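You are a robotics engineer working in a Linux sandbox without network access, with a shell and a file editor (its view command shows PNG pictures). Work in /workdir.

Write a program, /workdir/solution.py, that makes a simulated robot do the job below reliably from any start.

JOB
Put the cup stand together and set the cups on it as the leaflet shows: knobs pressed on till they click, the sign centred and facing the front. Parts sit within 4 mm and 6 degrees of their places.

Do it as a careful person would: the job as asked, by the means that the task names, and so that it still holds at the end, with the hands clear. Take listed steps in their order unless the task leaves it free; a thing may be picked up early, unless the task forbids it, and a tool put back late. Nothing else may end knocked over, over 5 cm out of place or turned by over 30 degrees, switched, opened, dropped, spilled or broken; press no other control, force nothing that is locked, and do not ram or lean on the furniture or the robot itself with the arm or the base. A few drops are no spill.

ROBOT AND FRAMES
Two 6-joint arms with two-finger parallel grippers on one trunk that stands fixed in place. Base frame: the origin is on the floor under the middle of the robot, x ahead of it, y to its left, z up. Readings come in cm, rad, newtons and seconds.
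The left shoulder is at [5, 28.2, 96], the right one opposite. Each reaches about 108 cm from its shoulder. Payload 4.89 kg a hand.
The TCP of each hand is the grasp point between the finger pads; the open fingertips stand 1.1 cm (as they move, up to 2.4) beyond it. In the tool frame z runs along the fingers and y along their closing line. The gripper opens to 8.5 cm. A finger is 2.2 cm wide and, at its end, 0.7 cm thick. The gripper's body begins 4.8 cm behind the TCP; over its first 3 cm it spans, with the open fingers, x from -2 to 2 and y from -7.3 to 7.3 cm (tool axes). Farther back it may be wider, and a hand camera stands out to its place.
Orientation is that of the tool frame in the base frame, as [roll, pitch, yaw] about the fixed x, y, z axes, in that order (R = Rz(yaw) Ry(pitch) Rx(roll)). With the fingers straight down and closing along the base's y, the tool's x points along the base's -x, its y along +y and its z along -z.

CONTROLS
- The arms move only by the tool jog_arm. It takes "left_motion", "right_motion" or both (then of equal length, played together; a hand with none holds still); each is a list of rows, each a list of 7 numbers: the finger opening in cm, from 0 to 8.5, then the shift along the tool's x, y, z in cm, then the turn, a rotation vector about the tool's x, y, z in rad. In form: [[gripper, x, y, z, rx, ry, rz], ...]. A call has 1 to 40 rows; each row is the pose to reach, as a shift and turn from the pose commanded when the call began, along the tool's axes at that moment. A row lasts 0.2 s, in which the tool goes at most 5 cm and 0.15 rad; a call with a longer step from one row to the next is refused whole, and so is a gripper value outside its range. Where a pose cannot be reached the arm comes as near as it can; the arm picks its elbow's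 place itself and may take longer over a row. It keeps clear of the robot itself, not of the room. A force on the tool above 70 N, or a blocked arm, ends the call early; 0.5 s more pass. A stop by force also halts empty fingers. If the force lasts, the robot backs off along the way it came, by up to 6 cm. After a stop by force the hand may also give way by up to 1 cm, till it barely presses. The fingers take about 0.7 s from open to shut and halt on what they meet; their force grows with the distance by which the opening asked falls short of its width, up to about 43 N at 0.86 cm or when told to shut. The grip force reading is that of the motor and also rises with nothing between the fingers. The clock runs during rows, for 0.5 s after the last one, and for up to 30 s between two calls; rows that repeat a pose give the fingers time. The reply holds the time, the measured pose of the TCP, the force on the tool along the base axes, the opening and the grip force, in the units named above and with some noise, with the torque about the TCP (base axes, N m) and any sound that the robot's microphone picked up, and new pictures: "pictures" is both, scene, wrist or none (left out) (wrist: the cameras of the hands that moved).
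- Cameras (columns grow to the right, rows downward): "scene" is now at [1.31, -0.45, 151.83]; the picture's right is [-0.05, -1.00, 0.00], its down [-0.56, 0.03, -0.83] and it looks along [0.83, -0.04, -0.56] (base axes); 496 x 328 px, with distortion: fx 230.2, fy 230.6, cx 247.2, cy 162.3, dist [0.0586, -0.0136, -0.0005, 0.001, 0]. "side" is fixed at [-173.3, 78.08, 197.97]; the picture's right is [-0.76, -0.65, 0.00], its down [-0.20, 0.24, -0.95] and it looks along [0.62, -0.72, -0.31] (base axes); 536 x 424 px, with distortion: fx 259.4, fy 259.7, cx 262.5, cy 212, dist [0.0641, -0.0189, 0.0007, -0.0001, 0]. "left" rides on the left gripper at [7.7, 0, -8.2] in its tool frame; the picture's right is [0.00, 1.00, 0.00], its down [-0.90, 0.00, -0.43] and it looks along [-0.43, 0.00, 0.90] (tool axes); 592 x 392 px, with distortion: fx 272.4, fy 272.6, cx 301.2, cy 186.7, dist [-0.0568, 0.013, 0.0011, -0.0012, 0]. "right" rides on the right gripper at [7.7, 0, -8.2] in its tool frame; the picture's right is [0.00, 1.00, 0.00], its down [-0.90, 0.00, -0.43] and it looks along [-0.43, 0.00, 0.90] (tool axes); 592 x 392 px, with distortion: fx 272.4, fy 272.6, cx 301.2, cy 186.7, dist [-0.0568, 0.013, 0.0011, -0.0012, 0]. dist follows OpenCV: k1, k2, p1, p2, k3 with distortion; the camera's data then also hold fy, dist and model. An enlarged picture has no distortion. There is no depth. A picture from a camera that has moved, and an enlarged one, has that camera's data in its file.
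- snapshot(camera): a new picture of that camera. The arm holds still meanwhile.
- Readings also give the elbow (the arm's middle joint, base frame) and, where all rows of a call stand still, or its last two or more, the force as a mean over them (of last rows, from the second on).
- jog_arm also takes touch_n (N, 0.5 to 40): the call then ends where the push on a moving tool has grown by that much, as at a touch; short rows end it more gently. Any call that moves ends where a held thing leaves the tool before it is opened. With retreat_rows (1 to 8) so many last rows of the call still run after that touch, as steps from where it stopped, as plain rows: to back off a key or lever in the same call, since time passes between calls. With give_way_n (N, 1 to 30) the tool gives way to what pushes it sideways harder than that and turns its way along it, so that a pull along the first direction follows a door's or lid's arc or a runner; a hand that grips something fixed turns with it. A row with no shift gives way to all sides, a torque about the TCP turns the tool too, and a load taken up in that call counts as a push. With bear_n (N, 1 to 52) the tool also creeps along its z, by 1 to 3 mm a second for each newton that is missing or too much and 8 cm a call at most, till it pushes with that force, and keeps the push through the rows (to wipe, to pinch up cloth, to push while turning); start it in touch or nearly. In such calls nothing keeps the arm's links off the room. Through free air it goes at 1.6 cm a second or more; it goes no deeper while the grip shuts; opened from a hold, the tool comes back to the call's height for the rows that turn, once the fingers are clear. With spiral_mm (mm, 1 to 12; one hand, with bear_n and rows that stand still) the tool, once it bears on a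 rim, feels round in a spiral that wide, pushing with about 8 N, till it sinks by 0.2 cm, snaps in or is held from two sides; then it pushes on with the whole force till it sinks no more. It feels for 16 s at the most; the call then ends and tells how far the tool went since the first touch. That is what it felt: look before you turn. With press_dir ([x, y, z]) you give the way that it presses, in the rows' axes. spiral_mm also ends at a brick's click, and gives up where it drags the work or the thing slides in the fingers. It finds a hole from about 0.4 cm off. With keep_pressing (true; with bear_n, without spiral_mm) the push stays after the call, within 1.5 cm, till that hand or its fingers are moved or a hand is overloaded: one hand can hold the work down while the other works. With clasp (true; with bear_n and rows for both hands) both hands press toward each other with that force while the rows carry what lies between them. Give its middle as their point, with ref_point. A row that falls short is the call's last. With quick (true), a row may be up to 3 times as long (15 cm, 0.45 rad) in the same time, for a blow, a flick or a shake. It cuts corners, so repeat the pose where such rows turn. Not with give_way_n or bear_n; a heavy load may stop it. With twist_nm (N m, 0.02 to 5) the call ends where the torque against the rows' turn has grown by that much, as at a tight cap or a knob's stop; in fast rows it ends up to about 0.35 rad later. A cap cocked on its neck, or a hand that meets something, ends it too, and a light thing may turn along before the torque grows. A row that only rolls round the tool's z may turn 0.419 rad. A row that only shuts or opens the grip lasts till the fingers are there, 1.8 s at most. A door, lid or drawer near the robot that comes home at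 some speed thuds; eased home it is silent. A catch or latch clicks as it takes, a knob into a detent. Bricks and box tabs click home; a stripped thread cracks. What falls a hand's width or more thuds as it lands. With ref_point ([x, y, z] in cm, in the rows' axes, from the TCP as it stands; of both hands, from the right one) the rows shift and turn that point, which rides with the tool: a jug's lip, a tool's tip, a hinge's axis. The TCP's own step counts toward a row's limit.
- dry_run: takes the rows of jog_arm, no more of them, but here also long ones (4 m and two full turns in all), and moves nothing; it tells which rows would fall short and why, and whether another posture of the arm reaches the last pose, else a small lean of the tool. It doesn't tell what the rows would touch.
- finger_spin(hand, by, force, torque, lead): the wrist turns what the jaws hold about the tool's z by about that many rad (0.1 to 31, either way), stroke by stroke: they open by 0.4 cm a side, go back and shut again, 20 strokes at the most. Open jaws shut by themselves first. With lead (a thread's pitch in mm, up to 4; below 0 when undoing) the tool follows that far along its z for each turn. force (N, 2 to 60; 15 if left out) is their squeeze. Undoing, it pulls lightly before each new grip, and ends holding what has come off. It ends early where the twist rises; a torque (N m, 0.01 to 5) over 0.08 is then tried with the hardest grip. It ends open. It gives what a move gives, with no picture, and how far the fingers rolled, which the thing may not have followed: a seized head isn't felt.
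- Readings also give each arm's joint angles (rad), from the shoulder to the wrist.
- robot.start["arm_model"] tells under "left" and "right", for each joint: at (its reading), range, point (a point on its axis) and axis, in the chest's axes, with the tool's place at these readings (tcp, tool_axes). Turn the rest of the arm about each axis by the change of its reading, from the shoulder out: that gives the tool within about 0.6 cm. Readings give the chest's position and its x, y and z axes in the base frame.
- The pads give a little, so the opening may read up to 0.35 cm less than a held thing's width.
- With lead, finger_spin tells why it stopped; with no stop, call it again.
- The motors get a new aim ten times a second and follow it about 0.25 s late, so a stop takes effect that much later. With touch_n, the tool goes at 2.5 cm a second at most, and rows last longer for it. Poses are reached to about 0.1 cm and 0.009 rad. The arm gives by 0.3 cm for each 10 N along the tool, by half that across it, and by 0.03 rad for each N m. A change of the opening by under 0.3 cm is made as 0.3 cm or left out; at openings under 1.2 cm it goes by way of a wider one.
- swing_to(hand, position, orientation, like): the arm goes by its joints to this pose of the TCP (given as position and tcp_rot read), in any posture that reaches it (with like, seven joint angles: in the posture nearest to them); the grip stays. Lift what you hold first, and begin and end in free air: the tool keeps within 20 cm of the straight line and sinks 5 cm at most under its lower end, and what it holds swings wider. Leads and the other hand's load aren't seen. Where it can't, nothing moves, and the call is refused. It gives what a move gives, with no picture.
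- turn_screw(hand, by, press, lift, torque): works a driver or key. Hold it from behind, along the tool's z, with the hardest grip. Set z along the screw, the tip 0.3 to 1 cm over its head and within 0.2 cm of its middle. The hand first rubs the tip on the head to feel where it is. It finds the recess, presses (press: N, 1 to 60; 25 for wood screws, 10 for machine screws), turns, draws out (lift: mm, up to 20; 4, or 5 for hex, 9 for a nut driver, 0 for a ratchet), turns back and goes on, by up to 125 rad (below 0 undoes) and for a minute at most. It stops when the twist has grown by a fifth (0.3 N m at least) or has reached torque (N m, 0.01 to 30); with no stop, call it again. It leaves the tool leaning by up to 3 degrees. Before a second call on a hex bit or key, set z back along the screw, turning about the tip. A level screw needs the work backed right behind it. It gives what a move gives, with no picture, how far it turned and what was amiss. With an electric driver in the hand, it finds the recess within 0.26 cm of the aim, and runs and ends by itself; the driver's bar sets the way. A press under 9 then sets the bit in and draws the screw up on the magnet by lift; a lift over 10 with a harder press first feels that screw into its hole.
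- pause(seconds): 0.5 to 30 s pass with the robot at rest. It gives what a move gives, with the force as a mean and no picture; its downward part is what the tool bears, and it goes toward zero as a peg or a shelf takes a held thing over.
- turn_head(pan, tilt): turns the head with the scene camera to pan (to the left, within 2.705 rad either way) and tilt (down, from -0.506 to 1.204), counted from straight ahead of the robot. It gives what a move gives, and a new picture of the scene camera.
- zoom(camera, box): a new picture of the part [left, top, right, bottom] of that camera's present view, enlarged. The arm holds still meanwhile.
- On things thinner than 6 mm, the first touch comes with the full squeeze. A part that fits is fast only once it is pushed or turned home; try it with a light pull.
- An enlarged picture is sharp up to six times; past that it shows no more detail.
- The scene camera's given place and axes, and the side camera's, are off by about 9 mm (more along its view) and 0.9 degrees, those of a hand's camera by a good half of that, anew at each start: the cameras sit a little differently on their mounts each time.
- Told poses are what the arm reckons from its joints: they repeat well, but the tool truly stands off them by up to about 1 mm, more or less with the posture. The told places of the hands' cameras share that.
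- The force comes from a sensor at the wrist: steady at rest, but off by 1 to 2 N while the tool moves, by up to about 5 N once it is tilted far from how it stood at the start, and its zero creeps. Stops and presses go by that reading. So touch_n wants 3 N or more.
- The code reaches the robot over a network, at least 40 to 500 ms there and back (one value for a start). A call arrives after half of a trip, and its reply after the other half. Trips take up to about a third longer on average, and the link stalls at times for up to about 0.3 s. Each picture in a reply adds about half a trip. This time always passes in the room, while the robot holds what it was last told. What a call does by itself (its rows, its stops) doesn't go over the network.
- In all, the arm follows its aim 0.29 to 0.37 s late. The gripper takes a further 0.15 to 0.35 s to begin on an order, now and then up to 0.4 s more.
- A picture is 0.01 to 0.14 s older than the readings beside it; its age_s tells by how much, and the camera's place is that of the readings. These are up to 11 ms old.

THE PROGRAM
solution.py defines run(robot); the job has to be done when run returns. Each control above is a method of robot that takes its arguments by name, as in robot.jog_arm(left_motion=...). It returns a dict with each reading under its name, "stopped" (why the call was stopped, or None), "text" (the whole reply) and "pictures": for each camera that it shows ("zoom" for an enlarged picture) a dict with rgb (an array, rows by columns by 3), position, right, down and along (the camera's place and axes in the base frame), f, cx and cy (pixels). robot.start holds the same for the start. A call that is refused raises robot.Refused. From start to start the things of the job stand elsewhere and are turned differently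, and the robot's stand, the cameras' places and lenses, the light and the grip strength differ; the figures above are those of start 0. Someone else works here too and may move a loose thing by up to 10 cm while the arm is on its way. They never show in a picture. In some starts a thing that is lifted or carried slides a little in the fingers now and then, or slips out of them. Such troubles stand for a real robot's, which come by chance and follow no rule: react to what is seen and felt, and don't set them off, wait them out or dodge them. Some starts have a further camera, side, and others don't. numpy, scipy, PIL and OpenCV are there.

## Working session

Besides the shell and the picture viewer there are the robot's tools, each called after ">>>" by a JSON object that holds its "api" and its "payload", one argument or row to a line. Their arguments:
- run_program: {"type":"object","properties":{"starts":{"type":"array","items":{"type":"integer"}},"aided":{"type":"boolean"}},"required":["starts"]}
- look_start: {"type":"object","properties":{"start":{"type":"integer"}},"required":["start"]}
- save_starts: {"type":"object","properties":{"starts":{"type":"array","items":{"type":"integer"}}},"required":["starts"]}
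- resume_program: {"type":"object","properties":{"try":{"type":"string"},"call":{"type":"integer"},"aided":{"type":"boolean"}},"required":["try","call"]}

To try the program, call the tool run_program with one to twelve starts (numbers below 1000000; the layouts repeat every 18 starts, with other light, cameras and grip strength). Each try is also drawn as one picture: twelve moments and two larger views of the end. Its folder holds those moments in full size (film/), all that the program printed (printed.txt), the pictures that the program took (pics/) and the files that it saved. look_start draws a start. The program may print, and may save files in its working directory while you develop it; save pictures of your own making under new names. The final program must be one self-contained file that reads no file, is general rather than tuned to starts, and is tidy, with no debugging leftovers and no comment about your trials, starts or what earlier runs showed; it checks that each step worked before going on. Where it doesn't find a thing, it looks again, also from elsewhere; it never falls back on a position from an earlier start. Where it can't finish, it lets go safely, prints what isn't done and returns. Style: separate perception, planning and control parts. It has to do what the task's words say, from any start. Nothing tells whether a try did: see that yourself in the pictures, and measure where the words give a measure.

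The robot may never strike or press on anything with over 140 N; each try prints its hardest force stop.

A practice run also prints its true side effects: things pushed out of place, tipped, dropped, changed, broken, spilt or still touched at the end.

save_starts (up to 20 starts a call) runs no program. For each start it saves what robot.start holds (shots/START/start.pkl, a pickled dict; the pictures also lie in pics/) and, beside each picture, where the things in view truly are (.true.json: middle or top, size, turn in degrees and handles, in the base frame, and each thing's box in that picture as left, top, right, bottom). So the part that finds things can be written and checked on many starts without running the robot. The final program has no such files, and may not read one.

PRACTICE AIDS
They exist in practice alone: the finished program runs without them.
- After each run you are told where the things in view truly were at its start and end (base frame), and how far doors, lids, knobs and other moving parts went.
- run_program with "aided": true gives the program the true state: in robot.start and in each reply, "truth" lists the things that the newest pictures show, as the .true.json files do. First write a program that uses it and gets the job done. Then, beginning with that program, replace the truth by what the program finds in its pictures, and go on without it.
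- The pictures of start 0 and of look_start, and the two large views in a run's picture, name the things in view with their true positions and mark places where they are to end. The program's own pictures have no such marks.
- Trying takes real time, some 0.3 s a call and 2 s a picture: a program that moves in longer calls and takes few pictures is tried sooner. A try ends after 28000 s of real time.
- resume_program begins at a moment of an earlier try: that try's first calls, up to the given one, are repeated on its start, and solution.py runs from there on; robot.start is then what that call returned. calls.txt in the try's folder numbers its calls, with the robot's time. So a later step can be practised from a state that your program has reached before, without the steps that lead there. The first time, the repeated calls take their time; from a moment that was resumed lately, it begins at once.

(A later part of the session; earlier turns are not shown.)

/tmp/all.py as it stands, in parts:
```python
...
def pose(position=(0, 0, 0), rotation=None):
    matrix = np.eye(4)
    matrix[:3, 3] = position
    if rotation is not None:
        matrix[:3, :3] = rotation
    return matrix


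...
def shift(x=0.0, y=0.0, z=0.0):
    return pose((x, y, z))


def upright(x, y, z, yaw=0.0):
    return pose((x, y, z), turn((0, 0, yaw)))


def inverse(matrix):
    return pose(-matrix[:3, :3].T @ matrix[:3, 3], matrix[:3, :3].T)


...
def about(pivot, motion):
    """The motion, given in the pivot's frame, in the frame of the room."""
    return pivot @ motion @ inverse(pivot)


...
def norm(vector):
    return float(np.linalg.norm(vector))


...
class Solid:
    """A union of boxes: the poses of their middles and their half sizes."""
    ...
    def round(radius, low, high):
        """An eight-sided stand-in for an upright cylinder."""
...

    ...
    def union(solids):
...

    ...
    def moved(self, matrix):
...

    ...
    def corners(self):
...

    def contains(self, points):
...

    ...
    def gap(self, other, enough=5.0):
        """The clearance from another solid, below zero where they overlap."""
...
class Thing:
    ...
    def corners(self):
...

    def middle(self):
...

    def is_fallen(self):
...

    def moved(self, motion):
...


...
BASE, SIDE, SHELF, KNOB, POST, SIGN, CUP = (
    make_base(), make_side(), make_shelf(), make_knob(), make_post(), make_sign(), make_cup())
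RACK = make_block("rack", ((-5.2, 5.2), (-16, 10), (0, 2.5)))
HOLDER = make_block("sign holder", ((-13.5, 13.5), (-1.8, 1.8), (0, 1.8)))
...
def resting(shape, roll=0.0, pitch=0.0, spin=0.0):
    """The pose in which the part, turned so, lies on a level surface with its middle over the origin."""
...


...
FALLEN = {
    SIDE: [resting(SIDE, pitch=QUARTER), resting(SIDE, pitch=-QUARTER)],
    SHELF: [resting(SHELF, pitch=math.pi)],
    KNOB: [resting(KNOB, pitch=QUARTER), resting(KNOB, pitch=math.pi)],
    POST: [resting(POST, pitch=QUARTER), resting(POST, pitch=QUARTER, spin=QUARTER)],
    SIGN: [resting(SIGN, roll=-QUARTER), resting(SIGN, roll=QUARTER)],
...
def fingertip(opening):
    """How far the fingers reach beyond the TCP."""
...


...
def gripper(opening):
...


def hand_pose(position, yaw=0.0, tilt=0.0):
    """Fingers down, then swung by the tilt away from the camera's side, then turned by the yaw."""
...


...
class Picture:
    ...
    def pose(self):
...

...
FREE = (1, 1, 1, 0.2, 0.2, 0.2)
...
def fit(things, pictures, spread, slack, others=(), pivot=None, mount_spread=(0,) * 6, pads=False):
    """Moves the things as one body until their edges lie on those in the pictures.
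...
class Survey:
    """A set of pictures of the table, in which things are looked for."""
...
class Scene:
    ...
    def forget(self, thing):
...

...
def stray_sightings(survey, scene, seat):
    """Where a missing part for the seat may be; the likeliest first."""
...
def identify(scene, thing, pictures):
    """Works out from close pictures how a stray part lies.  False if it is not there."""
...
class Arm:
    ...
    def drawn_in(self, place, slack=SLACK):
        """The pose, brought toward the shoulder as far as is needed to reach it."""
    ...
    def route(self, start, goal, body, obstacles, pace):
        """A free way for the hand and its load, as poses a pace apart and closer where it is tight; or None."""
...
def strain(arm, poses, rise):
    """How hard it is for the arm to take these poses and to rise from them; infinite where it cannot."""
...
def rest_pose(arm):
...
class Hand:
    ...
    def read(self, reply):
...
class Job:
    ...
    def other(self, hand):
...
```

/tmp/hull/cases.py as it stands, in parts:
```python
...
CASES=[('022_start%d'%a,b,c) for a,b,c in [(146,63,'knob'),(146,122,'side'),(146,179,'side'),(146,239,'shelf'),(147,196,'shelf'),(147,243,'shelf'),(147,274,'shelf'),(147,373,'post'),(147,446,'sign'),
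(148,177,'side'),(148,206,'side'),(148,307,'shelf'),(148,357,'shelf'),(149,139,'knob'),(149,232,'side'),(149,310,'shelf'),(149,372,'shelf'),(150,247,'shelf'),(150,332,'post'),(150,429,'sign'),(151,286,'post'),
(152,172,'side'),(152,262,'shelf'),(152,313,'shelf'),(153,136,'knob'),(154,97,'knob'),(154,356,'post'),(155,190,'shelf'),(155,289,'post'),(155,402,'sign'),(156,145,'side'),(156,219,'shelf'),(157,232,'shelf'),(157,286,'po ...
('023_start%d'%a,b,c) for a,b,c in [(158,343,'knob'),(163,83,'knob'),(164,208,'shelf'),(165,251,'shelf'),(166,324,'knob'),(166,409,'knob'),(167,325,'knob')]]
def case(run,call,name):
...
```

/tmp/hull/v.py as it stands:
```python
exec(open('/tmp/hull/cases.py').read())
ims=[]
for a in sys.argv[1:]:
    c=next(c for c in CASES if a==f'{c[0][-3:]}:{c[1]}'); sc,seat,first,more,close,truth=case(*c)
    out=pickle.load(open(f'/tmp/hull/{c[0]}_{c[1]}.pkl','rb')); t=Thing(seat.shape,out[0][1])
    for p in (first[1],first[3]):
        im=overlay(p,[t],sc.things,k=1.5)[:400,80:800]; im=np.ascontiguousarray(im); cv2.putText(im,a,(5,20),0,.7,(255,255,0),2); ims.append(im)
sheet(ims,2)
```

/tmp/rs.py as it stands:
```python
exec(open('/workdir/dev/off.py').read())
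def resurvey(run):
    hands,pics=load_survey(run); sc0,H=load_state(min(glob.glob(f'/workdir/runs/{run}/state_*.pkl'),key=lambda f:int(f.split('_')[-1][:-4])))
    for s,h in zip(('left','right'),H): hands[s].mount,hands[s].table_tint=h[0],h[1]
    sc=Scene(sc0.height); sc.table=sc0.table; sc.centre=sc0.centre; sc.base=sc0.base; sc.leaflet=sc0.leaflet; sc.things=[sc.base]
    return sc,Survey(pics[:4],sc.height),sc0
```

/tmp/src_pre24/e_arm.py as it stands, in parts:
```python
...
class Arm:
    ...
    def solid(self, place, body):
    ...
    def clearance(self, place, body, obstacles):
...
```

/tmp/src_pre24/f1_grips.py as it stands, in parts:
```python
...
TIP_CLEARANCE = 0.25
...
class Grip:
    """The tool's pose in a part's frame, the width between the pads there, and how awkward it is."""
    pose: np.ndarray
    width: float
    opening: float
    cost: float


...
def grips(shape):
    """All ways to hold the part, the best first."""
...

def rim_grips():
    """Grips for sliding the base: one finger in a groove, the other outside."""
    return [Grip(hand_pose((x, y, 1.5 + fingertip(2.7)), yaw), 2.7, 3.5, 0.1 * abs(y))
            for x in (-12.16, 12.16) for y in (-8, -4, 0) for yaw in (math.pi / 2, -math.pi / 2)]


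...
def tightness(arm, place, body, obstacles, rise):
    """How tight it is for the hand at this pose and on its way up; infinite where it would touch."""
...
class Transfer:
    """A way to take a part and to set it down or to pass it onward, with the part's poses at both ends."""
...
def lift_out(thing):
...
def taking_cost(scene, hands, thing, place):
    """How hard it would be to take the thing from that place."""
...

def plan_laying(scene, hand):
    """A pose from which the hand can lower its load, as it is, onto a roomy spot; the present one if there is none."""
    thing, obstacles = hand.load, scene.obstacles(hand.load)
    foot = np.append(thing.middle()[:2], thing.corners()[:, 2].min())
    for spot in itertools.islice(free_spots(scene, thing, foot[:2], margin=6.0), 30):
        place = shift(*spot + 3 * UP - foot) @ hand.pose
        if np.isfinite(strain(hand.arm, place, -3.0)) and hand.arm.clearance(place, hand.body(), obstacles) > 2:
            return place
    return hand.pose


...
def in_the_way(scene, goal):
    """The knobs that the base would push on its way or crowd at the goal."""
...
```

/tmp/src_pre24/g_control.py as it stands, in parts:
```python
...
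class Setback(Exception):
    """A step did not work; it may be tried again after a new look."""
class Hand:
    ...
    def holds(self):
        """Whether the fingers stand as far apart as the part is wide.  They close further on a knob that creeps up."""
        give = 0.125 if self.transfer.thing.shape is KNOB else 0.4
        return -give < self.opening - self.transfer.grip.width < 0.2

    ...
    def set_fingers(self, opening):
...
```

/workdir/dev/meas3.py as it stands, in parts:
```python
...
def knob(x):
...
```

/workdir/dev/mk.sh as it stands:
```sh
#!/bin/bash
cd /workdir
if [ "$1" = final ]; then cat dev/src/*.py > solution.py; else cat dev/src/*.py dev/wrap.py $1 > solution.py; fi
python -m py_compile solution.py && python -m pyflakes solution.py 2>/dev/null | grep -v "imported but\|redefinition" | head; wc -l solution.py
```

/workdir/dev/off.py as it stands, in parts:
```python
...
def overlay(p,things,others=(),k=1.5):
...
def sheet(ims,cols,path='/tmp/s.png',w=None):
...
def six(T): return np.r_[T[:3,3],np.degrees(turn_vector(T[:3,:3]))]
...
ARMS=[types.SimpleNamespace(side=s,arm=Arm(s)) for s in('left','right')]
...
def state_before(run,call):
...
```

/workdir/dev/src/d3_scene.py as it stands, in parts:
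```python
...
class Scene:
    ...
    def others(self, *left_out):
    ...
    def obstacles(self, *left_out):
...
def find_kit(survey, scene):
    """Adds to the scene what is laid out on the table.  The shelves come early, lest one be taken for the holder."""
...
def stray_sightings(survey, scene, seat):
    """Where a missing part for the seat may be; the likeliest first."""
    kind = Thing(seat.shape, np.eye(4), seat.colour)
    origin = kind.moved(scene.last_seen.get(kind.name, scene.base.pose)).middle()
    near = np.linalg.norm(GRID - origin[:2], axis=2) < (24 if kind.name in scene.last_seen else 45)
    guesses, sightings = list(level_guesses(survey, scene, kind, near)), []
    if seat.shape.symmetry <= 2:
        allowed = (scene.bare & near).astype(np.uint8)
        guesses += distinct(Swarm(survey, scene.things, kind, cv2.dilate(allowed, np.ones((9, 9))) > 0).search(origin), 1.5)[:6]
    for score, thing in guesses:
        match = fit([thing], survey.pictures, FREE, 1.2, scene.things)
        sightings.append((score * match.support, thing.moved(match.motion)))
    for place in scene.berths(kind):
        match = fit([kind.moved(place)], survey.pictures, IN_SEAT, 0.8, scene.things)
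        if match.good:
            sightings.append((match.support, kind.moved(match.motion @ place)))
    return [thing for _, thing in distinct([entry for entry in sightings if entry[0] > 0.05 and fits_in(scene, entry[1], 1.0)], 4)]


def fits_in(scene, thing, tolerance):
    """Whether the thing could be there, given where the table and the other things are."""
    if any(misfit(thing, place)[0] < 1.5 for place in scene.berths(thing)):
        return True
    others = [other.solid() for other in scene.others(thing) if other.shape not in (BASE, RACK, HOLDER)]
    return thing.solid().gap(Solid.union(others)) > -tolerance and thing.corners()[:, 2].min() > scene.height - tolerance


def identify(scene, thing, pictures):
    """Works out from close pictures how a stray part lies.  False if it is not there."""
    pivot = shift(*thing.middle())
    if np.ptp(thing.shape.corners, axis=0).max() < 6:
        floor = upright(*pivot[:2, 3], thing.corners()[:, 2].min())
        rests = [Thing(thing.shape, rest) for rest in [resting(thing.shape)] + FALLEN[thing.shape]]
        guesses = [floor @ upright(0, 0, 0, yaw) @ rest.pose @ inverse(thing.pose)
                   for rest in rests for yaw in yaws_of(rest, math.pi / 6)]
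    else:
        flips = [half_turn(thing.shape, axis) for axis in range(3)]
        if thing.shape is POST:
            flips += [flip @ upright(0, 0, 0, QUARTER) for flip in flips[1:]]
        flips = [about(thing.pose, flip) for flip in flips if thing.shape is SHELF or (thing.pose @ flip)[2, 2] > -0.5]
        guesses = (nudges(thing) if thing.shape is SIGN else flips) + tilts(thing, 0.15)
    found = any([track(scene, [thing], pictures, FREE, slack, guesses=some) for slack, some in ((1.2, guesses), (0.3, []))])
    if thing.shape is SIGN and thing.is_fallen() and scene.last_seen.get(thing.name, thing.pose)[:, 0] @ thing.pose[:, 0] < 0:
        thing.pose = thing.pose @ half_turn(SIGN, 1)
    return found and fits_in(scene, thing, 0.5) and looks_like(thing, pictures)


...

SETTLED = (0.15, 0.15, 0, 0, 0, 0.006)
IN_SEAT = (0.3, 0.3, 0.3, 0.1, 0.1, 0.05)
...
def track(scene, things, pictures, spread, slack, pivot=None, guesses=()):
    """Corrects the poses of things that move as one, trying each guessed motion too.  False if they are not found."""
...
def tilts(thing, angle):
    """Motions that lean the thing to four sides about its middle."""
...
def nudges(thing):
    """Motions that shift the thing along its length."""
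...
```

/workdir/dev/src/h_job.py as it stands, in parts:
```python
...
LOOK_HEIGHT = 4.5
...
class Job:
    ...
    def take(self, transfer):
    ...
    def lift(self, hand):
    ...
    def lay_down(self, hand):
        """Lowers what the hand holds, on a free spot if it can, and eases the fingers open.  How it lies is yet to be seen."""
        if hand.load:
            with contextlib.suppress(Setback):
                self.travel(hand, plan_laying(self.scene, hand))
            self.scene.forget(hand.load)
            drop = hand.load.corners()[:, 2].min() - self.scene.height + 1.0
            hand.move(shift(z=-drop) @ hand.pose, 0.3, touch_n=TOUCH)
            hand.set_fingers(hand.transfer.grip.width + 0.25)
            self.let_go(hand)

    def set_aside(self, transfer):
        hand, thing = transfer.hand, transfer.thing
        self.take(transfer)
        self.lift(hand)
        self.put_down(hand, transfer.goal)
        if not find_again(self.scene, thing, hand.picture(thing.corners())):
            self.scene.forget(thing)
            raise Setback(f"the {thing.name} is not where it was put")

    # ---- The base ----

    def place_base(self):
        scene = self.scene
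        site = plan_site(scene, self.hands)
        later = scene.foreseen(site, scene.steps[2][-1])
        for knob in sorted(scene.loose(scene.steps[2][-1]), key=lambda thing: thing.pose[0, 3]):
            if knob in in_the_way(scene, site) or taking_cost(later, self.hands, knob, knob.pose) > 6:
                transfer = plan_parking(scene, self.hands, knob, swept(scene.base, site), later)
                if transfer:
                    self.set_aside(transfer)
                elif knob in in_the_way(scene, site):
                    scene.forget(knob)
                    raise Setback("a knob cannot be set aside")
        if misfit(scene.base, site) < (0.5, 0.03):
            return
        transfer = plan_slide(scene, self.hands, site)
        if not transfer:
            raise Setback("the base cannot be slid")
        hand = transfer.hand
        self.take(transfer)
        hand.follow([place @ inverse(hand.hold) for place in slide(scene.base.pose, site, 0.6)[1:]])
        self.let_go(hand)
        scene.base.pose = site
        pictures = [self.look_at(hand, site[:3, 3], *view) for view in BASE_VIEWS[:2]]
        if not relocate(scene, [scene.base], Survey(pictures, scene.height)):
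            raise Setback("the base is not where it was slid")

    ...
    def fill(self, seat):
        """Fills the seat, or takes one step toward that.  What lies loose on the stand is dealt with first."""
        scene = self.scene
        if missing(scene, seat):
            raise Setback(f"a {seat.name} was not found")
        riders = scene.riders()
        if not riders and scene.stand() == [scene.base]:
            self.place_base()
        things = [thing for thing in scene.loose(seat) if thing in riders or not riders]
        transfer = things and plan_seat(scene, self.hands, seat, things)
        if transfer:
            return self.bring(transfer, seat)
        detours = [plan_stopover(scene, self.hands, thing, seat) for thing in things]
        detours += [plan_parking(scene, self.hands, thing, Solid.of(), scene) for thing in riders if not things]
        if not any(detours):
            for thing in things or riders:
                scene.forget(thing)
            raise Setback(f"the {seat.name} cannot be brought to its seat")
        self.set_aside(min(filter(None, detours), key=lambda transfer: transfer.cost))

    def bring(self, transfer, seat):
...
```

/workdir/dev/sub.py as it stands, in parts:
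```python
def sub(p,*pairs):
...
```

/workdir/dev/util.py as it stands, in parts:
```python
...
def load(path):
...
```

View /tmp/s.png

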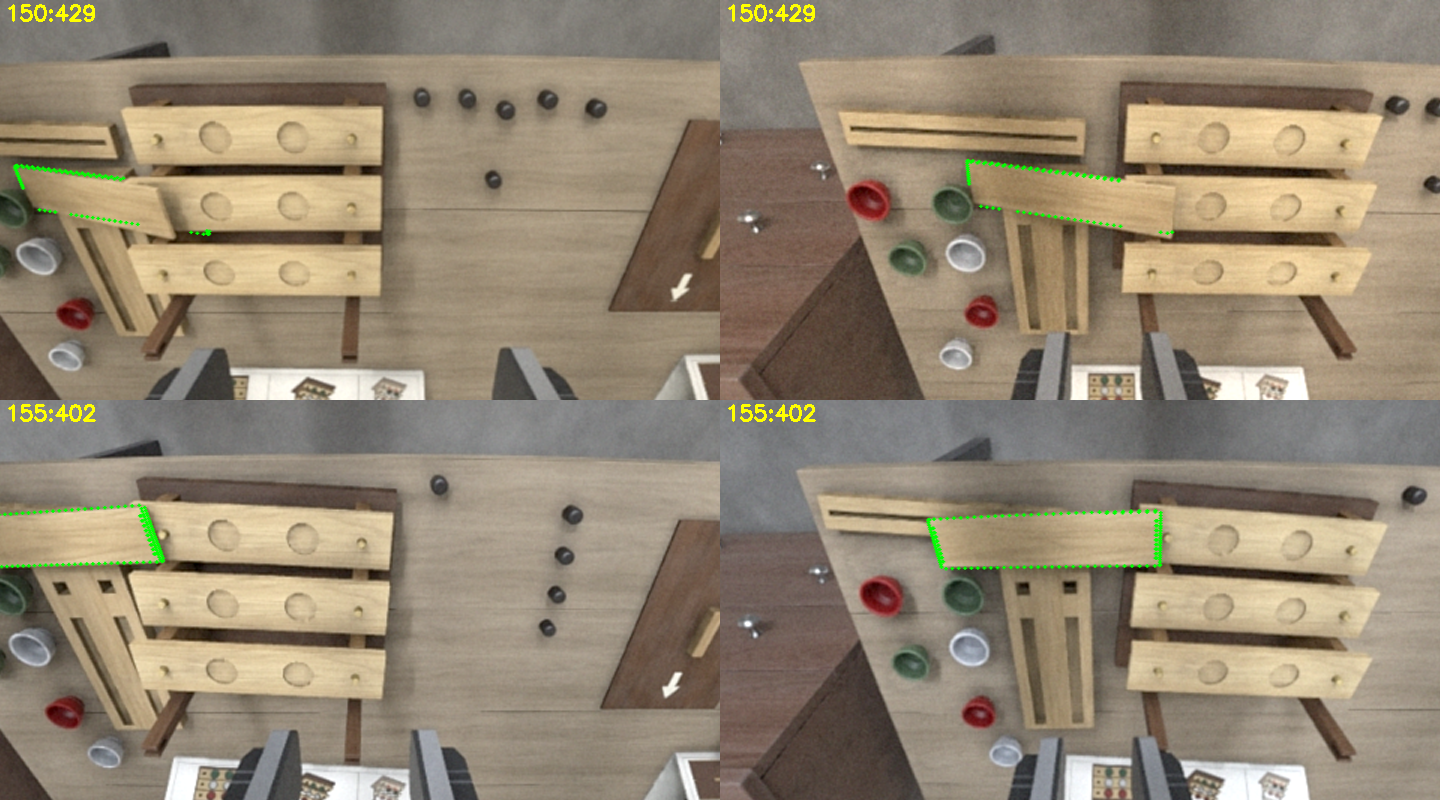

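```bash
cd /workdir/dev && python - <<'E'
exec(open('/workdir/dev/sub.py').read())
sub('src/d3_scene.py',('sightings.append((score * match.support, thing.moved(match.motion)))','sightings.append((score * match.support ** 2, thing.moved(match.motion)))'),
('entry[0] > 0.05','entry[0] > 0.03'),
('''        flips = [about(thing.pose, flip) for flip in flips if thing.shape is SHELF or (thing.pose @ flip)[2, 2] > -0.5]
        guesses = (nudges(thing) if thing.shape is SIGN else flips) + tilts(thing, 0.15)
    found = any([track(scene, [thing], pictures, FREE, slack, guesses=some) for slack, some in ((1.2, guesses), (0.3, []))])
''','''        guesses = [about(thing.pose, flip) for flip in flips if thing.shape is SHELF or (thing.pose @ flip)[2, 2] > -0.5]
        guesses += tilts(thing, 0.15) + nudges(thing) * (thing.shape is SIGN)
    found = any([track(scene, [thing], pictures, FREE, slack, guesses=some) for slack, some in ((1.2, guesses), (0.3, []))])
    found = found and fit([thing], pictures, STEADY, 0.1, scene.others(thing)).support > 0.7
'''),('SETTLED = (0.15','STEADY = (0.02, 0.02, 0.02, 0.002, 0.002, 0.002)\nSETTLED = (0.15'))
E
cat > /tmp/k7.py <<'E'
exec(open('/tmp/rs.py').read())
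sc,_=state_before('023_start158',386)
th=[t for t in sc.things if t.shape is KNOB and t.is_fallen()][0]
obst=sc.obstacles(th); out=[]
for dx,yaw,tilt in itertools.product((0,-.7,.7),np.arange(0,6.28,.2618),np.arange(-1.05,1.1,.15)):
    z=.25+1.1*math.cos(tilt)+1.1*abs(math.sin(tilt)); P=upright(*th.middle()[:2],sc.height+z,yaw)@shift(dx)@hand_pose((0,0,0),0,tilt)@shift(z=1.1-fingertip(1.8))
    h=ARMS[1]
    if np.isfinite(strain(h.arm,P,3)):
        g={t.name+str(i):gripper(3.0).moved(P).gap(t.solid()) for i,t in enumerate(sc.others(th))}; k=sorted(g,key=g.get)[:3]
        out.append((g[k[0]],dx,round(math.degrees(yaw)),round(tilt,2),[(n,round(g[n],2)) for n in k],round(h.arm.clearance(P,gripper(3.),obst),2)))
for o in sorted(out,reverse=True)[:8]: print(o)
E
python /tmp/k7.py; cat src/e_arm.py
```

```text
(0.39657860143787715, -0.7, 0, np.float64(0.45), [('shelf8', 0.4), ('shelf10', 0.41), ('rack1', 0.47)], 0.3)
(0.006825128057679208, -0.7, 15, np.float64(0.3), [('rack1', 0.01), ('shelf10', 0.9), ('post4', 1.18)], 0.01)
(-0.07370193222527632, -0.7, 15, np.float64(0.45), [('rack1', -0.07), ('sign7', 1.2), ('shelf8', 1.39)], -0.07)
(-0.08735247421322612, -0.7, 0, np.float64(0.3), [('shelf10', -0.09), ('shelf8', 0.4), ('rack1', 0.55)], -0.09)
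(-0.12338580727200288, -0.7, 15, np.float64(0.6), [('rack1', -0.12), ('sign7', 0.24), ('shelf8', 1.35)], -0.12)
(-0.13306073458164414, -0.7, 0, np.float64(0.6), [('sign7', -0.13), ('shelf8', 0.39), ('rack1', 0.42)], -0.13)
(-0.229773028172211, 0, 0, np.float64(0.45), [('rack1', -0.23), ('shelf10', 0.19), ('shelf8', 0.4)], -0.23)
(-0.28190041446365477, 0, 0, np.float64(0.6), [('rack1', -0.28), ('shelf8', 0.4), ('sign7', 0.4)], -0.28)


# =============================================================================
# PLANNING
# =============================================================================

SLACK = 1.2
CLOSE, ROOMY = 0.7, 3.0


class Arm:
    """What an arm can reach and where its links then are."""

    def __init__(self, side):
        self.shoulder = SHOULDERS[side]
        self.outward = 1 if side == "left" else -1

    def chain(self, position, along):
        """The wrist, the way of its link, the normal of the arm's plane and the forearm's end."""
        wrist = position - HAND_LENGTH * along
        x, y, _ = np.moveaxis(wrist - self.shoulder, -1, 0)
        heading = np.arctan2(y, x) + self.outward * np.arcsin(WRIST_OFFSET / np.maximum(np.hypot(x, y), WRIST_OFFSET))
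        normal = np.stack([-np.sin(heading), np.cos(heading), 0 * heading], -1)
        link = unit(np.cross(along, normal))
        return wrist, link, normal, wrist - WRIST_LINK * link + self.outward * WRIST_OFFSET * normal

    def roll(self, poses):
        link = self.chain(poses[..., :3, 3], poses[..., :3, 2])[1]
        return np.arctan2(-(link * poses[..., :3, 1]).sum(-1), -(link * poses[..., :3, 0]).sum(-1))

    def stretch(self, position, along):
        return np.linalg.norm(self.chain(position, along)[3] - self.shoulder, axis=-1)

    def slack(self, poses):
        """How much farther the arm could stretch; far below zero where the wrist cannot turn so."""
        _, _, normal, end = self.chain(poses[..., :3, 3], poses[..., :3, 2])
        awry = (np.abs(self.roll(poses)) > ROLL_LIMIT) | (np.abs((normal * poses[..., :3, 2]).sum(-1)) > SIDEWAYS_LIMIT)
        return np.where(awry, -99.0, UPPER_ARM + FOREARM - np.linalg.norm(end - self.shoulder, axis=-1))

    def drawn_in(self, place, slack=SLACK):
        """The pose, brought toward the shoulder as far as is needed to reach it."""
        place = place.copy()
        for _ in range(4):
            over = self.stretch(place[:3, 3], place[:3, 2]) + slack - UPPER_ARM - FOREARM
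            place[:2, 3] += max(over, 0) * 1.05 * unit(self.shoulder[:2] - place[:2, 3])
        return place

    def links(self, place):
        """The wrist and the forearm as boxes."""
        wrist, link, normal, end = self.chain(place[:3, 3], place[:3, 2])
        way, span = unit(end - self.shoulder), min(norm(end - self.shoulder), UPPER_ARM + FOREARM)
        ahead = (UPPER_ARM ** 2 - FOREARM ** 2 + span ** 2) / (2 * span)
        elbow = self.shoulder + ahead * way + math.sqrt(max(UPPER_ARM ** 2 - ahead ** 2, 0)) * np.cross(way, normal)
        bend = wrist - WRIST_LINK * link

        def bar(a, b, across, radius):
            along = unit(b - a)
            frame = np.array([along, across, np.cross(along, across)]).T
            return Solid(pose((a + b) / 2, frame)[None], np.array([[norm(b - a) / 2 + radius + 1, radius, radius]]))

        return bar(bend, wrist, place[:3, 2], 4.0) + bar(end, bend, link, 4.0) + bar(elbow, end, normal, 4.0)

    def glide(self, start, goal, step=1.0):
        """Poses in small steps from one to the other, with the wrist rolling the way that is open."""
        ends = np.array([start, goal])
        rolls = self.roll(ends)
        swing = norm(start[:3, 2] - goal[:3, 2]) + abs(rolls[1] - rolls[0]) + apart(start, goal) / 50
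        count = max(1, math.ceil(max(norm(goal[:3, 3] - start[:3, 3]), swing / 0.034) / step))
        share = np.arange(1, count + 1)[:, None] / count
        position = start[:3, 3] + share * (goal[:3, 3] - start[:3, 3])
        along = unit(start[:3, 2] + share * (goal[:3, 2] - start[:3, 2]))
        link = self.chain(position, along)[1]
        roll = rolls[0] + share * (rolls[1] - rolls[0])
        x = -np.cos(roll) * link + np.sin(roll) * np.cross(along, link)
        poses = np.tile(np.eye(4), (count, 1, 1))
        poses[:, :3] = np.stack([x, np.cross(along, x), along, position], -1)
        return poses

    def solid(self, place, body):
        return body.moved(place) + self.links(place)

    def clearance(self, place, body, obstacles):
        return self.solid(place, body).gap(obstacles)

    def ascent(self, place, level):
        """Stops on the way up to a level: straight up as far as the arm reaches, and from there drawn in."""
        column = np.array([shift(z=z) @ place for z in np.linspace(0, level - place[2, 3], 12)])
        reached = np.cumprod(self.slack(column) > SLACK).sum()
        return [*column[reached - 1:reached][:len(column) - reached], self.drawn_in(column[-1])]

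    def route(self, start, goal, body, obstacles, pace):
        """A free way for the hand and its load, as poses a pace apart and closer where it is tight; or None."""
        least = min(CLOSE, *(self.clearance(end, body, obstacles) - 0.15 for end in (start, goal)))
        level = max(start[2, 3], goal[2, 3])
        for offset in ((0, 0), (0, 7), (0, -7), (-6, 0)):
            beside = shift(*offset) @ goal
            options = [[start, beside, goal]]
            for back, rise in itertools.product((0, 8, 18), (0, 3, 6, 10, 14, 19, 25)):
                up, down = self.ascent(start, level + rise), self.ascent(beside, level + rise)[::-1]
                detour = [shift(-back) @ up[-1], shift(-back) @ down[0]]
                options.append([start, *up, *detour, *down, beside, goal])
            best, best_cost = None, math.inf
            for stops in sorted(options, key=path_length):
                if path_length(stops) >= best_cost:
                    break
                rows, cost = self.walk(stops, body, obstacles, pace, least, best_cost)
                if cost < best_cost:
                    best, best_cost = rows, cost
            if best is not None:
                return best

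    def walk(self, stops, body, obstacles, pace, least, budget):
        """Paces out a path through the stops; its cost grows with its length and its tightness."""
        rows, cost = [], path_length(stops)
        gap = self.clearance(stops[0], body, obstacles)
        for start, goal in zip(stops, stops[1:]):
            if np.allclose(start, goal):
                continue
            poses, k = self.glide(start, goal), -1
            if self.slack(poses).min() < min(SLACK, *self.slack(np.array([stops[0], stops[-1]]))) - 0.4:
                return None, math.inf
            while k < len(poses) - 1:
                stride = int(np.clip(gap, 1, pace))
                k = min(k + stride, len(poses) - 1)
                gap = self.clearance(poses[k], body, obstacles)
                cost += 2 * stride * max(0.0, ROOMY - gap) ** 2
                if gap < least or cost >= budget:
                    return None, math.inf
                rows.append(poses[k])
        return rows, cost


def path_length(stops):
    return sum(norm(b[:3, 3] - a[:3, 3]) for a, b in zip(stops, stops[1:]))
```

```bash
cd /workdir/dev && ./show.sh 022_start148 356 380 | grep -v "^ f0\|^ f1" | head -20; ./show.sh 022_start153 120 180 | grep -v "^ f0\|^ f1" | head -30; python /tmp/hull/v.py 148:357 >/dev/null
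```

```text
SEARCH
FIND_STRAYS shelf [ 0. -7.5 4.2]
 identify shelf [ 90.45 -0.08 75.3 -121.13 -106.87 21.34] -> [ 90.51 0.02 75.26 -122.37 -107.23 20.61] True
 face 0.38802266120910645
 things 23 missing [] empty 16
FILL shelf [ 0. 4.5 11.2]
SETBACK the shelf cannot be brought to its seat
LAY_DOWN
LAY_DOWN
LOOK_AGAIN
SEARCH
FIND_STRAYS shelf [ 0. -7.5 4.2]
 #124 t373 r n27 g0.0 {'touch_n': 5.0} -> [ 70.46 -15.38 75.32] op 1.4 F [0.0, 0.8, 0.1] T [-0.11, -0.01, 0.02] stopped in row 27 (right hand): TOUCH
LAY_DOWN
LOOK_AGAIN
 gone? knob [ 70.48 -15.41 72.99] 0.12 96 True
SEARCH
FIND_STRAYS knob [-10. 4.5 12.4]
 identify knob [ 67.5 -20.61 72.67 1.54 -2.55 -0.99] -> [ 68.07 -21.36 73.9 -88.44 55.93 86.08] True
 face 0.3283950686454773
 things 23 missing [] empty 20
FILL side [-10. -1.5 1.2]
PLACE_BASE
SETBACK a knob cannot be set aside
LAY_DOWN
LAY_DOWN
LOOK_AGAIN
SEARCH
FIND_STRAYS knob [-10. 4.5 12.4]
 identify knob [ 67.46 -20.42 72.79 7.55 -1.21 0.64] -> [ 67.32 -21.47 73.99 -70.42 75.14 59.58] True
 face 0.3217330873012543
 things 23 missing [] empty 20
FILL side [-10. -1.5 1.2]
PLACE_BASE
SETBACK a knob cannot be set aside
LAY_DOWN
LAY_DOWN
LOOK_AGAIN
SEARCH
FIND_STRAYS knob [-10. 4.5 12.4]
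 identify knob [97.25 -4.75 81.8 -0.8 0.03 -5.16] -> [97.25 -4.75 81.8 -0.8 0.03 -5.16] False
```

View /tmp/s.png

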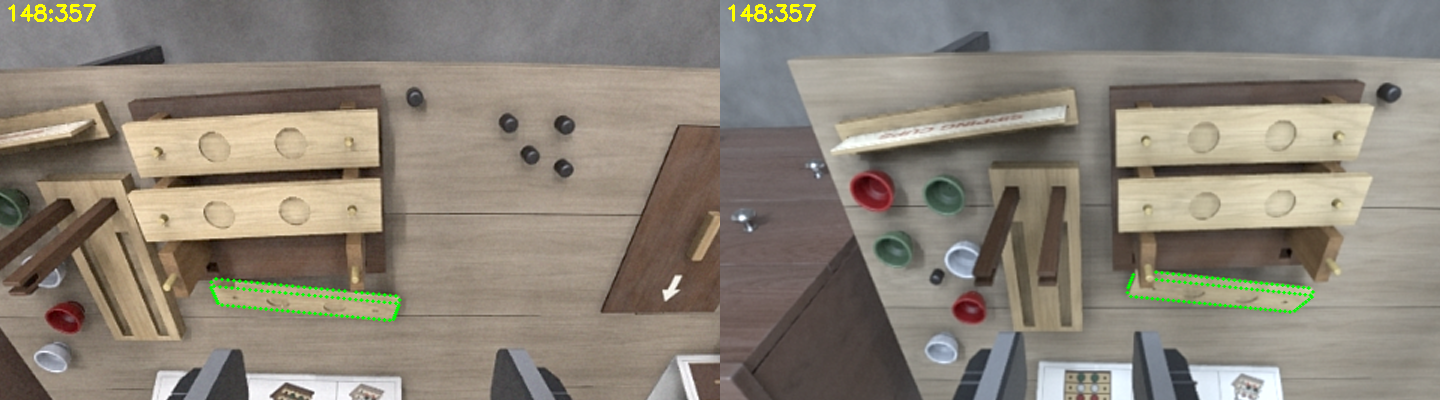

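```bash
cd /workdir/dev && python - <<'E'
exec(open('/workdir/dev/sub.py').read())
sub('src/f1_grips.py',('''    """The tool's pose in a part's frame, the width between the pads there, and how awkward it is."""
    pose: np.ndarray
    width: float
    opening: float
    cost: float
''','''    """The tool's pose in a part's frame, the width between the pads there and its leeway, and how awkward it is."""
    pose: np.ndarray
    width: float
    opening: float
    cost: float
    leeway: float = 0.2
'''),('''def rim_grips():''','''def rough_grips(knob):
    """Grips from all sides, and off its middle too, that serve only to get a knob out of a tight corner."""
    foot = np.append(knob.middle()[:2], knob.corners()[:, 2].min())
    for aside, yaw, tilt in itertools.product((0, -0.7, 0.7), np.arange(36) * math.pi / 18, np.arange(-7, 8) * 0.15):
        height = TIP_CLEARANCE + 1.1 * (math.cos(tilt) + abs(math.sin(tilt)))
        place = upright(*foot, yaw) @ hand_pose((aside, 0, height), 0, tilt) @ shift(z=1.1 - fingertip(1.8))
        askew = abs(math.sin(2 * (yaw - math.atan2(knob.pose[1, 2], knob.pose[0, 2])))) * knob.is_fallen()
        yield Grip(inverse(knob.pose) @ place, 1.8, 3.0 + 0.3 * askew, 3 * abs(aside) + 4 * tilt ** 2 + 2 * askew, 1.0)


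def rim_grips():'''),
('''def plan_laying(''','''def plan_snatch(scene, hands, thing):
    """A transfer that merely takes the thing from where it is, to be laid down elsewhere; or None."""
    obstacles, best = scene.obstacles(thing), None
    for grip, hand in itertools.product(rough_grips(thing) if thing.shape is KNOB else grips(thing.shape), hands):
        place = thing.pose @ grip.pose
        cost = grip.cost + strain(hand.arm, place, lift_out(thing))
        if cost < (best.cost if best else math.inf):
            cost += tightness(hand.arm, place, gripper(grip.opening), obstacles, lift_out(thing))
            if cost < (best.cost if best else math.inf):
                best = Transfer(hand, thing, grip, thing.pose, thing.pose, cost)
    return best


def plan_laying('''))
sub('src/g_control.py',('''        return -give < self.opening - self.transfer.grip.width < 0.2''','''        return -give < self.opening - self.transfer.grip.width < self.transfer.grip.leeway'''))
sub('src/h_job.py',('''        if not any(detours):
            for thing in things or riders:
                scene.forget(thing)
            raise Setback(f"the {seat.name} cannot be brought to its seat")
        self.set_aside(min(filter(None, detours), key=lambda transfer: transfer.cost))
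''','''        if any(detours):
            return self.set_aside(min(filter(None, detours), key=lambda transfer: transfer.cost))
        self.snatch(things or riders)
'''),('''                elif knob in in_the_way(scene, site):
                    scene.forget(knob)
                    raise Setback("a knob cannot be set aside")
''','''                elif knob in in_the_way(scene, site):
                    self.snatch([knob])
'''),('''    # ---- The base ----
''','''    def snatch(self, things):
        """Gets one of these parts out of its awkward place, if it can.  Either way they are to be looked for anew."""
        transfer = next(filter(None, (plan_snatch(self.scene, self.hands, thing) for thing in things)), None)
        if transfer:
            self.take(transfer)
            self.lift(transfer.hand)
            self.lay_down(transfer.hand)
        for thing in things:
            self.scene.forget(thing)
        raise Setback(f"a {things[0].name} lies where it cannot be taken well")

    # ---- The base ----
'''),('hand.set_fingers(hand.transfer.grip.width + 0.25)','hand.set_fingers(max(hand.opening, hand.transfer.grip.width) + 0.3)'))
E
cat > /tmp/k8.py <<'E'
exec(open('/tmp/rs.py').read())
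for run,call in (('023_start158',386),('023_start158',420),('022_start153',150),('022_start153',165),('022_start153',250)):
    sc,_=state_before(run,call)
    for th in [t for t in sc.things if t.shape is KNOB and t.is_fallen()]:
        t0=time.time(); tr=plan_snatch(sc,ARMS,th); print(run,th.middle(),taking_cost(sc,ARMS,th,th.pose),tr and (tr.hand.side,tr.cost,tr.grip.cost,six(th.pose@tr.grip.pose)),time.time()-t0)
        if tr:
            h=tr.hand; g=h.arm.drawn_in(shift(z=LOOK_HEIGHT)@th.pose@tr.grip.pose); print(h.arm.route(rest_pose(h.arm),g,gripper(tr.grip.opening),sc.obstacles(),4) is not None)
E
python /tmp/k8.py
```

```text
023_start158 [ 76.45 -16.26  73.97] inf ('right', np.float64(8.294003469847553), np.float64(4.771078026306548), array([ 75.19, -16.26,  75.91,  -0.  , 154.22,   0.  ])) 3.5067739486694336
True
023_start158 [ 76.44 -16.27  73.96] inf ('right', np.float64(8.694346639191519), np.float64(4.763858441040531), array([ 75.18, -16.27,  75.91,  -0.  , 154.22,   0.  ])) 3.5181944370269775
True
022_start153 [ 67.65 -20.45  73.87] 11.225657543413613 ('right', np.float64(1.7076407354319314), np.float64(0.43123593230073287), array([ 67.47, -20.52,  75.73, -29.78, 168.92,   2.24])) 1.5036215782165527
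True
022_start153 [ 67.44 -20.48  73.88] 11.637137232168122 ('right', np.float64(2.594302445940717), np.float64(1.687329693104486), array([ 67.25, -20.55,  75.63, -29.78, 168.92,   2.24])) 1.6261873245239258
True
022_start153 [ 67.63 -20.45  73.86] 11.382032718670912 ('right', np.float64(1.5953201756319502), np.float64(0.45877986475320953), array([ 67.45, -20.52,  75.71, -29.78, 168.92,   2.24])) 1.5451416969299316
True
```

```bash
cd /workdir/dev && cat > /tmp/hull/t1.py <<'E'
exec(open('/tmp/hull/cases.py').read())
import multiprocessing as mp,os
cv2.setNumThreads(1)
def one(c):
    sc,seat,first,more,close,truth=case(*c)
    if os.environ.get('MORE'): first=first+more
    t1=time.time(); out=stray_sightings(Survey(first,sc.height),sc,seat)[:3]; t2=time.time()
    s=f'{c[0][-3:]}:{c[1]} {c[2]} {t2-t1:.0f}s '
    for t in out:
        m=fit([t],first,FREE,.2,sc.things)
        s+=f' | {m.support:.2f}'+(f' d{norm(t.middle()-Thing(t.shape,truth).middle()):.1f}' if truth is not None else f' {t.middle().round()}')
    pickle.dump([(0,t.pose) for t in out],open(f'/tmp/hull/{c[0]}_{c[1]}.pkl','wb'))
    if out and len(close)>=3:
        t=out[0]; r=identify(sc,t,close[:3]); s+=f' || {r} {fit([t],close[:3],STEADY,.1,sc.things).support:.2f}'
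    return s
with mp.Pool(2) as p:
    for o in p.imap(one,[c for c in CASES if (len(sys.argv)<2 or f'{c[0][-3:]}:{c[1]}' in sys.argv)]): print(o,flush=True)
E
OMP_NUM_THREADS=1 OPENBLAS_NUM_THREADS=1 python /tmp/hull/t1.py
```

```text
146:63 knob 3s  | 1.00 d0.2 || True 0.93
146:122 side 24s  | 0.84 d0.2 | 0.54 d12.0 | 0.53 d7.3 || True 0.89
146:179 side 25s  | 0.90 d0.2 | 0.40 d10.4 | 0.38 d6.3 || True 0.86
146:239 shelf 19s  | 0.90 [ 62. -15.  75.] | 0.55 [65. -2. 75.] || False 1.00
147:196 shelf 20s  | 0.85 d0.5 | 0.50 d14.1 || True 0.88
147:243 shelf 22s  | 0.85 d0.5 || True 0.86
147:274 shelf 21s  | 0.87 d0.4 | 0.46 d13.7 | 0.36 d6.9 || True 0.89
147:373 post 29s  | 0.84 d0.1 | 0.74 d28.9 | 0.58 d5.8 || True 0.93
147:446 sign 30s  | 0.93 [ 73. -16.  78.] | 0.67 [ 65. -30.  76.] | 0.64 [ 71. -13.  80.] || True 0.90
148:177 side 25s  | 0.84 d0.1 | 0.49 d6.8 | 0.39 d6.4 || True 0.92
148:206 side 26s  | 0.86 d0.0 | 0.47 d6.7 | 0.44 d11.9 || True 0.93
148:307 shelf 21s  | 0.78 d0.1 | 0.50 d15.2 || True 0.91
148:357 shelf 22s  | 0.92 d0.1 | 0.69 d5.6 | 0.54 d8.8 || True 0.97
149:139 knob 3s  | 1.00 d0.1 | 0.75 d22.7 | 0.93 d27.3 || True 0.90
149:232 side 25s  | 0.90 d0.1 | 0.43 d6.4 | 0.41 d5.7 || True 0.91
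149:310 shelf 21s  | 0.82 d0.1 || True 0.95
149:372 shelf 22s  | 0.80 d0.1 | 0.45 d6.4 || True 0.86
150:247 shelf 19s  | 0.90 d0.5 | 0.52 d14.1 || True 0.89
150:332 post 27s  | 0.59 d3.8 | 0.64 d25.2 | 0.53 d25.0 || False 0.54
150:429 sign 30s  | 0.64 [ 67. -34.  76.] | 0.91 [ 73. -23.  79.] | 0.82 [ 75. -23.  73.] || False 0.73
151:286 post 29s  | 0.89 [ 68. -10.  74.] | 0.46 [67. -4. 74.] | 0.45 [66. -7. 78.] || False 0.00
152:172 side 25s  | 0.83 d0.3 | 0.46 d5.2 | 0.41 d10.3 || True 0.91
152:262 shelf 18s  | 0.87 d0.6 || True 0.84
152:313 shelf 20s  | 0.85 d0.7 | 0.47 d14.6 || True 0.83
153:136 knob 3s  | 0.66 d0.3 || False 0.55
154:97 knob 3s  | 1.00 d0.2 || True 0.94
154:356 post 26s  | 0.67 [ 67. -13.  75.] | 0.57 [67. -7. 74.] | 0.56 [97. 50. 74.] || False 0.00
155:190 shelf 18s  | 0.76 d0.7 | 0.43 d14.1 || True 0.83
155:289 post 27s  | 0.88 d0.2 | 0.66 d30.8 | 0.50 d31.2 || True 0.93
155:402 sign 29s  | 0.98 [ 67. -24.  77.] | 0.64 [ 67. -16.  77.] | 0.74 [ 84. -23.  75.] || True 0.92
156:145 side 25s  | 0.88 d0.1 | 0.44 d6.6 | 0.43 d7.2 || True 0.91
156:219 shelf 21s  | 0.83 d13.9 | 0.59 d9.7 | 0.53 d0.8 || True 0.94
157:232 shelf 20s  | 0.88 d0.5 | 0.51 d14.0 | 0.51 d14.7 || True 0.93
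157:286 post 28s  | 0.88 d0.1 | 0.63 d12.3 | 0.57 d18.7 || True 0.97
157:406 sign 32s  | 0.62 [ 70. -36.  76.] | 0.95 [ 71. -20.  75.] | 0.73 [ 85. -26.  75.] || False 0.00
158:343 knob 4s  | 0.94 d0.1 | 0.45 d14.6 || True 0.92
163:83 knob 3s  | 1.00 d0.1 || True 0.99
164:208 shelf 20s  | 0.75 d0.8 | 0.58 d12.1 || True 0.93
165:251 shelf 18s  | 0.85 d0.6 | 0.37 d7.7 || True 0.90
166:324 knob 4s  | 0.86 d0.2 | 0.61 d65.9 || True 0.87
166:409 knob 3s  | 1.00 d0.1 | 0.44 d60.8 || True 0.92
167:325 knob 3s  | 1.00 d0.2 | 0.80 d72.3 | 0.69 d81.6 || True 0.94
```

```bash
cd /workdir/dev && cat > /tmp/hull/v2.py <<'E'
exec(open('/tmp/hull/cases.py').read())
ims=[]
c=next(c for c in CASES if c[1]==136); sc,seat,first,more,close,truth=case(*c)
t=Thing(seat.shape,pickle.load(open(f'/tmp/hull/{c[0]}_{c[1]}.pkl','rb'))[0][1]); identify(sc,t,close[:3]); print(six(t.pose),six(truth),fit([Thing(KNOB,truth)],close[:3],STEADY,.1,sc.things).support)
ims+=[overlay(p,[t],sc.things,k=1) for p in close[:3]]
c=next(c for c in CASES if c[0][-3:]=='151'); sc,seat,first,more,close,truth=case(*c)
t=Thing(seat.shape,pickle.load(open(f'/tmp/hull/{c[0]}_{c[1]}.pkl','rb'))[0][1])
ims+=[overlay(p,[t],sc.things,k=1) for p in (first[3],more[4],more[5])]
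sheet(ims,3,w=560)
E
python /tmp/hull/v2.py; grep -i "post" ../runs/022_start151/printed.txt | head
```

```text
[ 68.07 -21.36  73.9  -88.44  55.93  86.08] [ 68.07 -21.36  73.9  -88.44  55.93  86.08] 0.5486678247866423
Stopped, because a post was not found.
Not in place: 2 x post, 1 x sign
calls 861 real 4030 setbacks ['#270 retry DROP post', '#273 dropped', '#364 a post was not found', '#452 a post was not found', '#504 the post cannot be brought to its seat', '#594 a post was not found', '#682 a post was not found', '#772 a post was not found', '#860 a post was not found']
```

View /tmp/s.png

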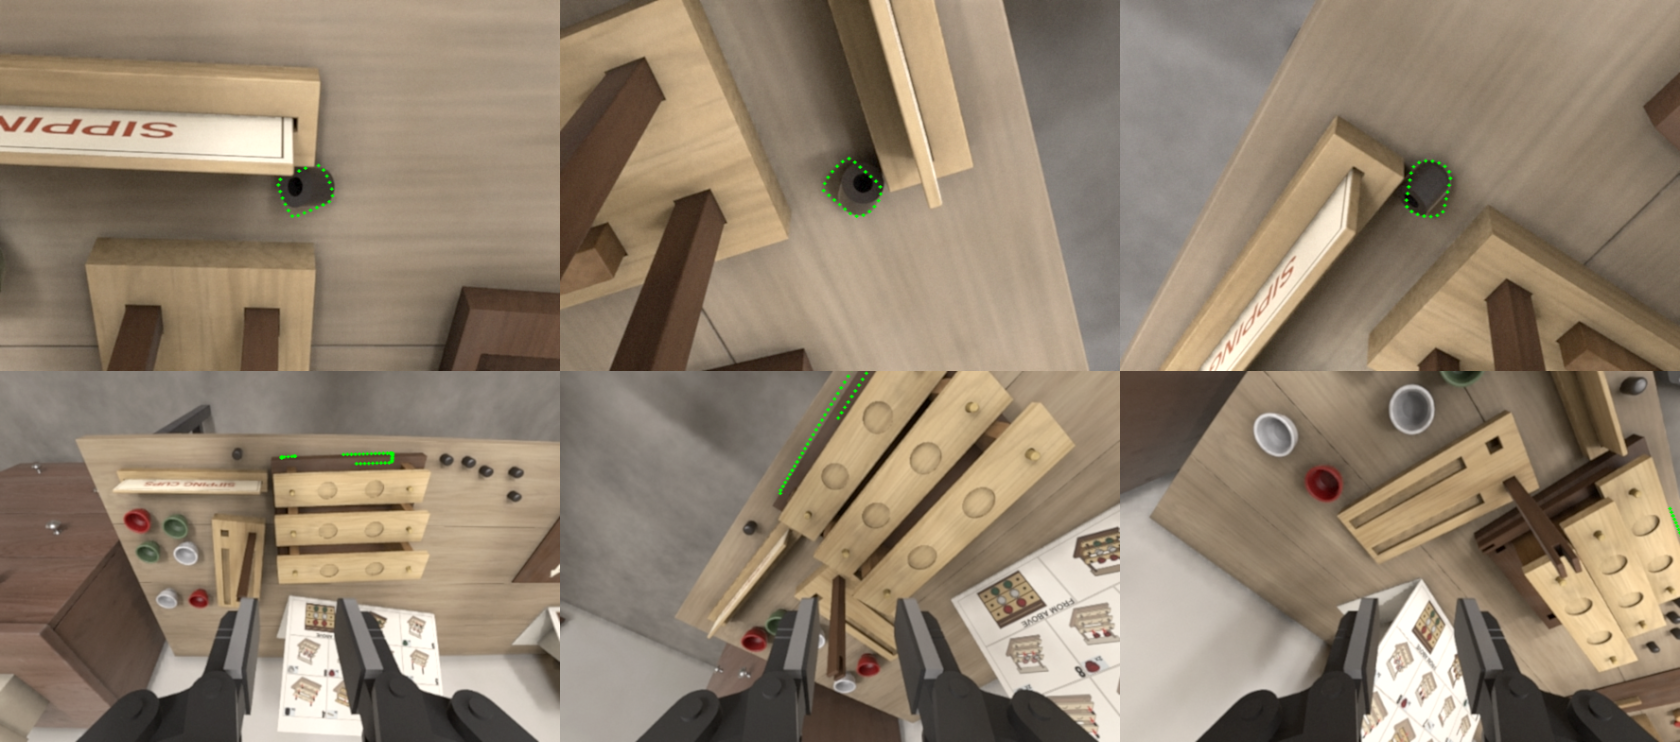

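```bash
cd /workdir/dev && python - <<'E'
exec(open('/workdir/dev/sub.py').read())
sub('src/d3_scene.py',('''    others = [other.solid() for other in scene.others(thing) if other.shape not in (BASE, RACK, HOLDER)]
    return thing.solid().gap(Solid.union(others)) > -tolerance and thing.corners()[:, 2].min() > scene.height - tolerance
''','''    for other in scene.others(thing):
        hollowed = other.shape in (BASE, RACK, HOLDER)
        if other.solid().contains(thing.middle()[None])[0] if hollowed else thing.solid().gap(other.solid()) < -tolerance:
            return False
    return thing.corners()[:, 2].min() > scene.height - tolerance
'''),
('''        rests = [Thing(thing.shape, rest) for rest in [resting(thing.shape)] + FALLEN[thing.shape]]
''','''        rests = [resting(thing.shape, pitch=k * math.pi / 4) for k in (0, 1, 3)] + FALLEN[thing.shape]
        rests = [Thing(thing.shape, rest) for rest in rests]
'''),
('''    found = found and fit([thing], pictures, STEADY, 0.1, scene.others(thing)).support > 0.7
''','''    found = found and (thing.shape is KNOB or fit([thing], pictures, STEADY, 0.1, scene.others(thing)).support > 0.7)
'''))
E
OMP_NUM_THREADS=1 OPENBLAS_NUM_THREADS=1 python /tmp/hull/t1.py 153:136 146:63 149:139 154:97 158:343 166:324 166:409 151:286 154:356; python /tmp/hull/v2.py
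cat > /tmp/b2.py <<'E'
exec(open('/tmp/rs.py').read())
import os,multiprocessing as mp
runs=[os.path.basename(r) for r in sorted(glob.glob('/workdir/runs/0*_start*')) if int(os.path.basename(r)[:3])>=21 and glob.glob(r+'/state_*.pkl')]
def one(run):
    sc,sv,sc0=resurvey(run); find_kit(sv,sc)
    odd=[(t.name,t.middle().round()) for t in sc.things if not any(o.name==t.name and norm(o.middle()-t.middle())<.6 for o in sc0.things)]
    return f"{run[-3:]}:{len(sc.things)}{odd or ''}"
cv2.setNumThreads(1)
with mp.Pool(2) as p: print(*p.map(one,runs))
E
OMP_NUM_THREADS=1 OPENBLAS_NUM_THREADS=1 python /tmp/b2.py
```

```text
146:63 knob 3s  | 1.00 d0.2 || True 0.93
149:139 knob 3s  | 1.00 d0.1 | 0.75 d22.7 | 0.93 d27.3 || True 0.90
151:286 post 29s  | 0.46 [67. -4. 74.] | 0.45 [66. -7. 78.] | 0.59 [80. 41. 73.] || False 0.00
153:136 knob 3s  | 0.66 d0.3 || True 0.70
154:97 knob 3s  | 1.00 d0.2 || True 0.94
154:356 post 29s  | 0.67 [ 67. -13.  75.] | 0.57 [67. -7. 74.] | 0.56 [97. 50. 74.] || False 0.00
158:343 knob 4s  | 0.94 d0.1 | 0.45 d14.6 || True 0.92
166:324 knob 4s  | 0.86 d0.2 | 0.61 d65.9 || True 0.87
166:409 knob 3s  | 1.00 d0.1 | 0.44 d60.8 || True 0.92
[ 67.03 -21.09  74.69 -44.94 130.16  44.34] [ 68.07 -21.36  73.9  -88.44  55.93  86.08] 0.5486678247866423
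115:23 130:23 134:23[('sign', array([ 65., -34.,  76.]))] 137:23 138:23 139:23 140:23 141:23 142:23[('knob', array([ 68., -11.,  74.]))] 143:23 144:23 145:23 146:23 147:23 148:23 149:23 150:23 151:23 152:23[('sign', array([ 65., -34.,  76.]))] 153:23 154:23 155:23 156:23 157:23 158:23 159:23 160:23 161:23 162:23[('shelf', array([76., 38., 74.])), ('sign holder', array([ 64., -35.,  74.])), ('sign', array([ 64., -35.,  76.]))] 163:23 164:23 165:23 166:23 167:23 168:23 169:23
```

```bash
cd /workdir/dev && ./mk.sh
```

```text
2671 solution.py
```

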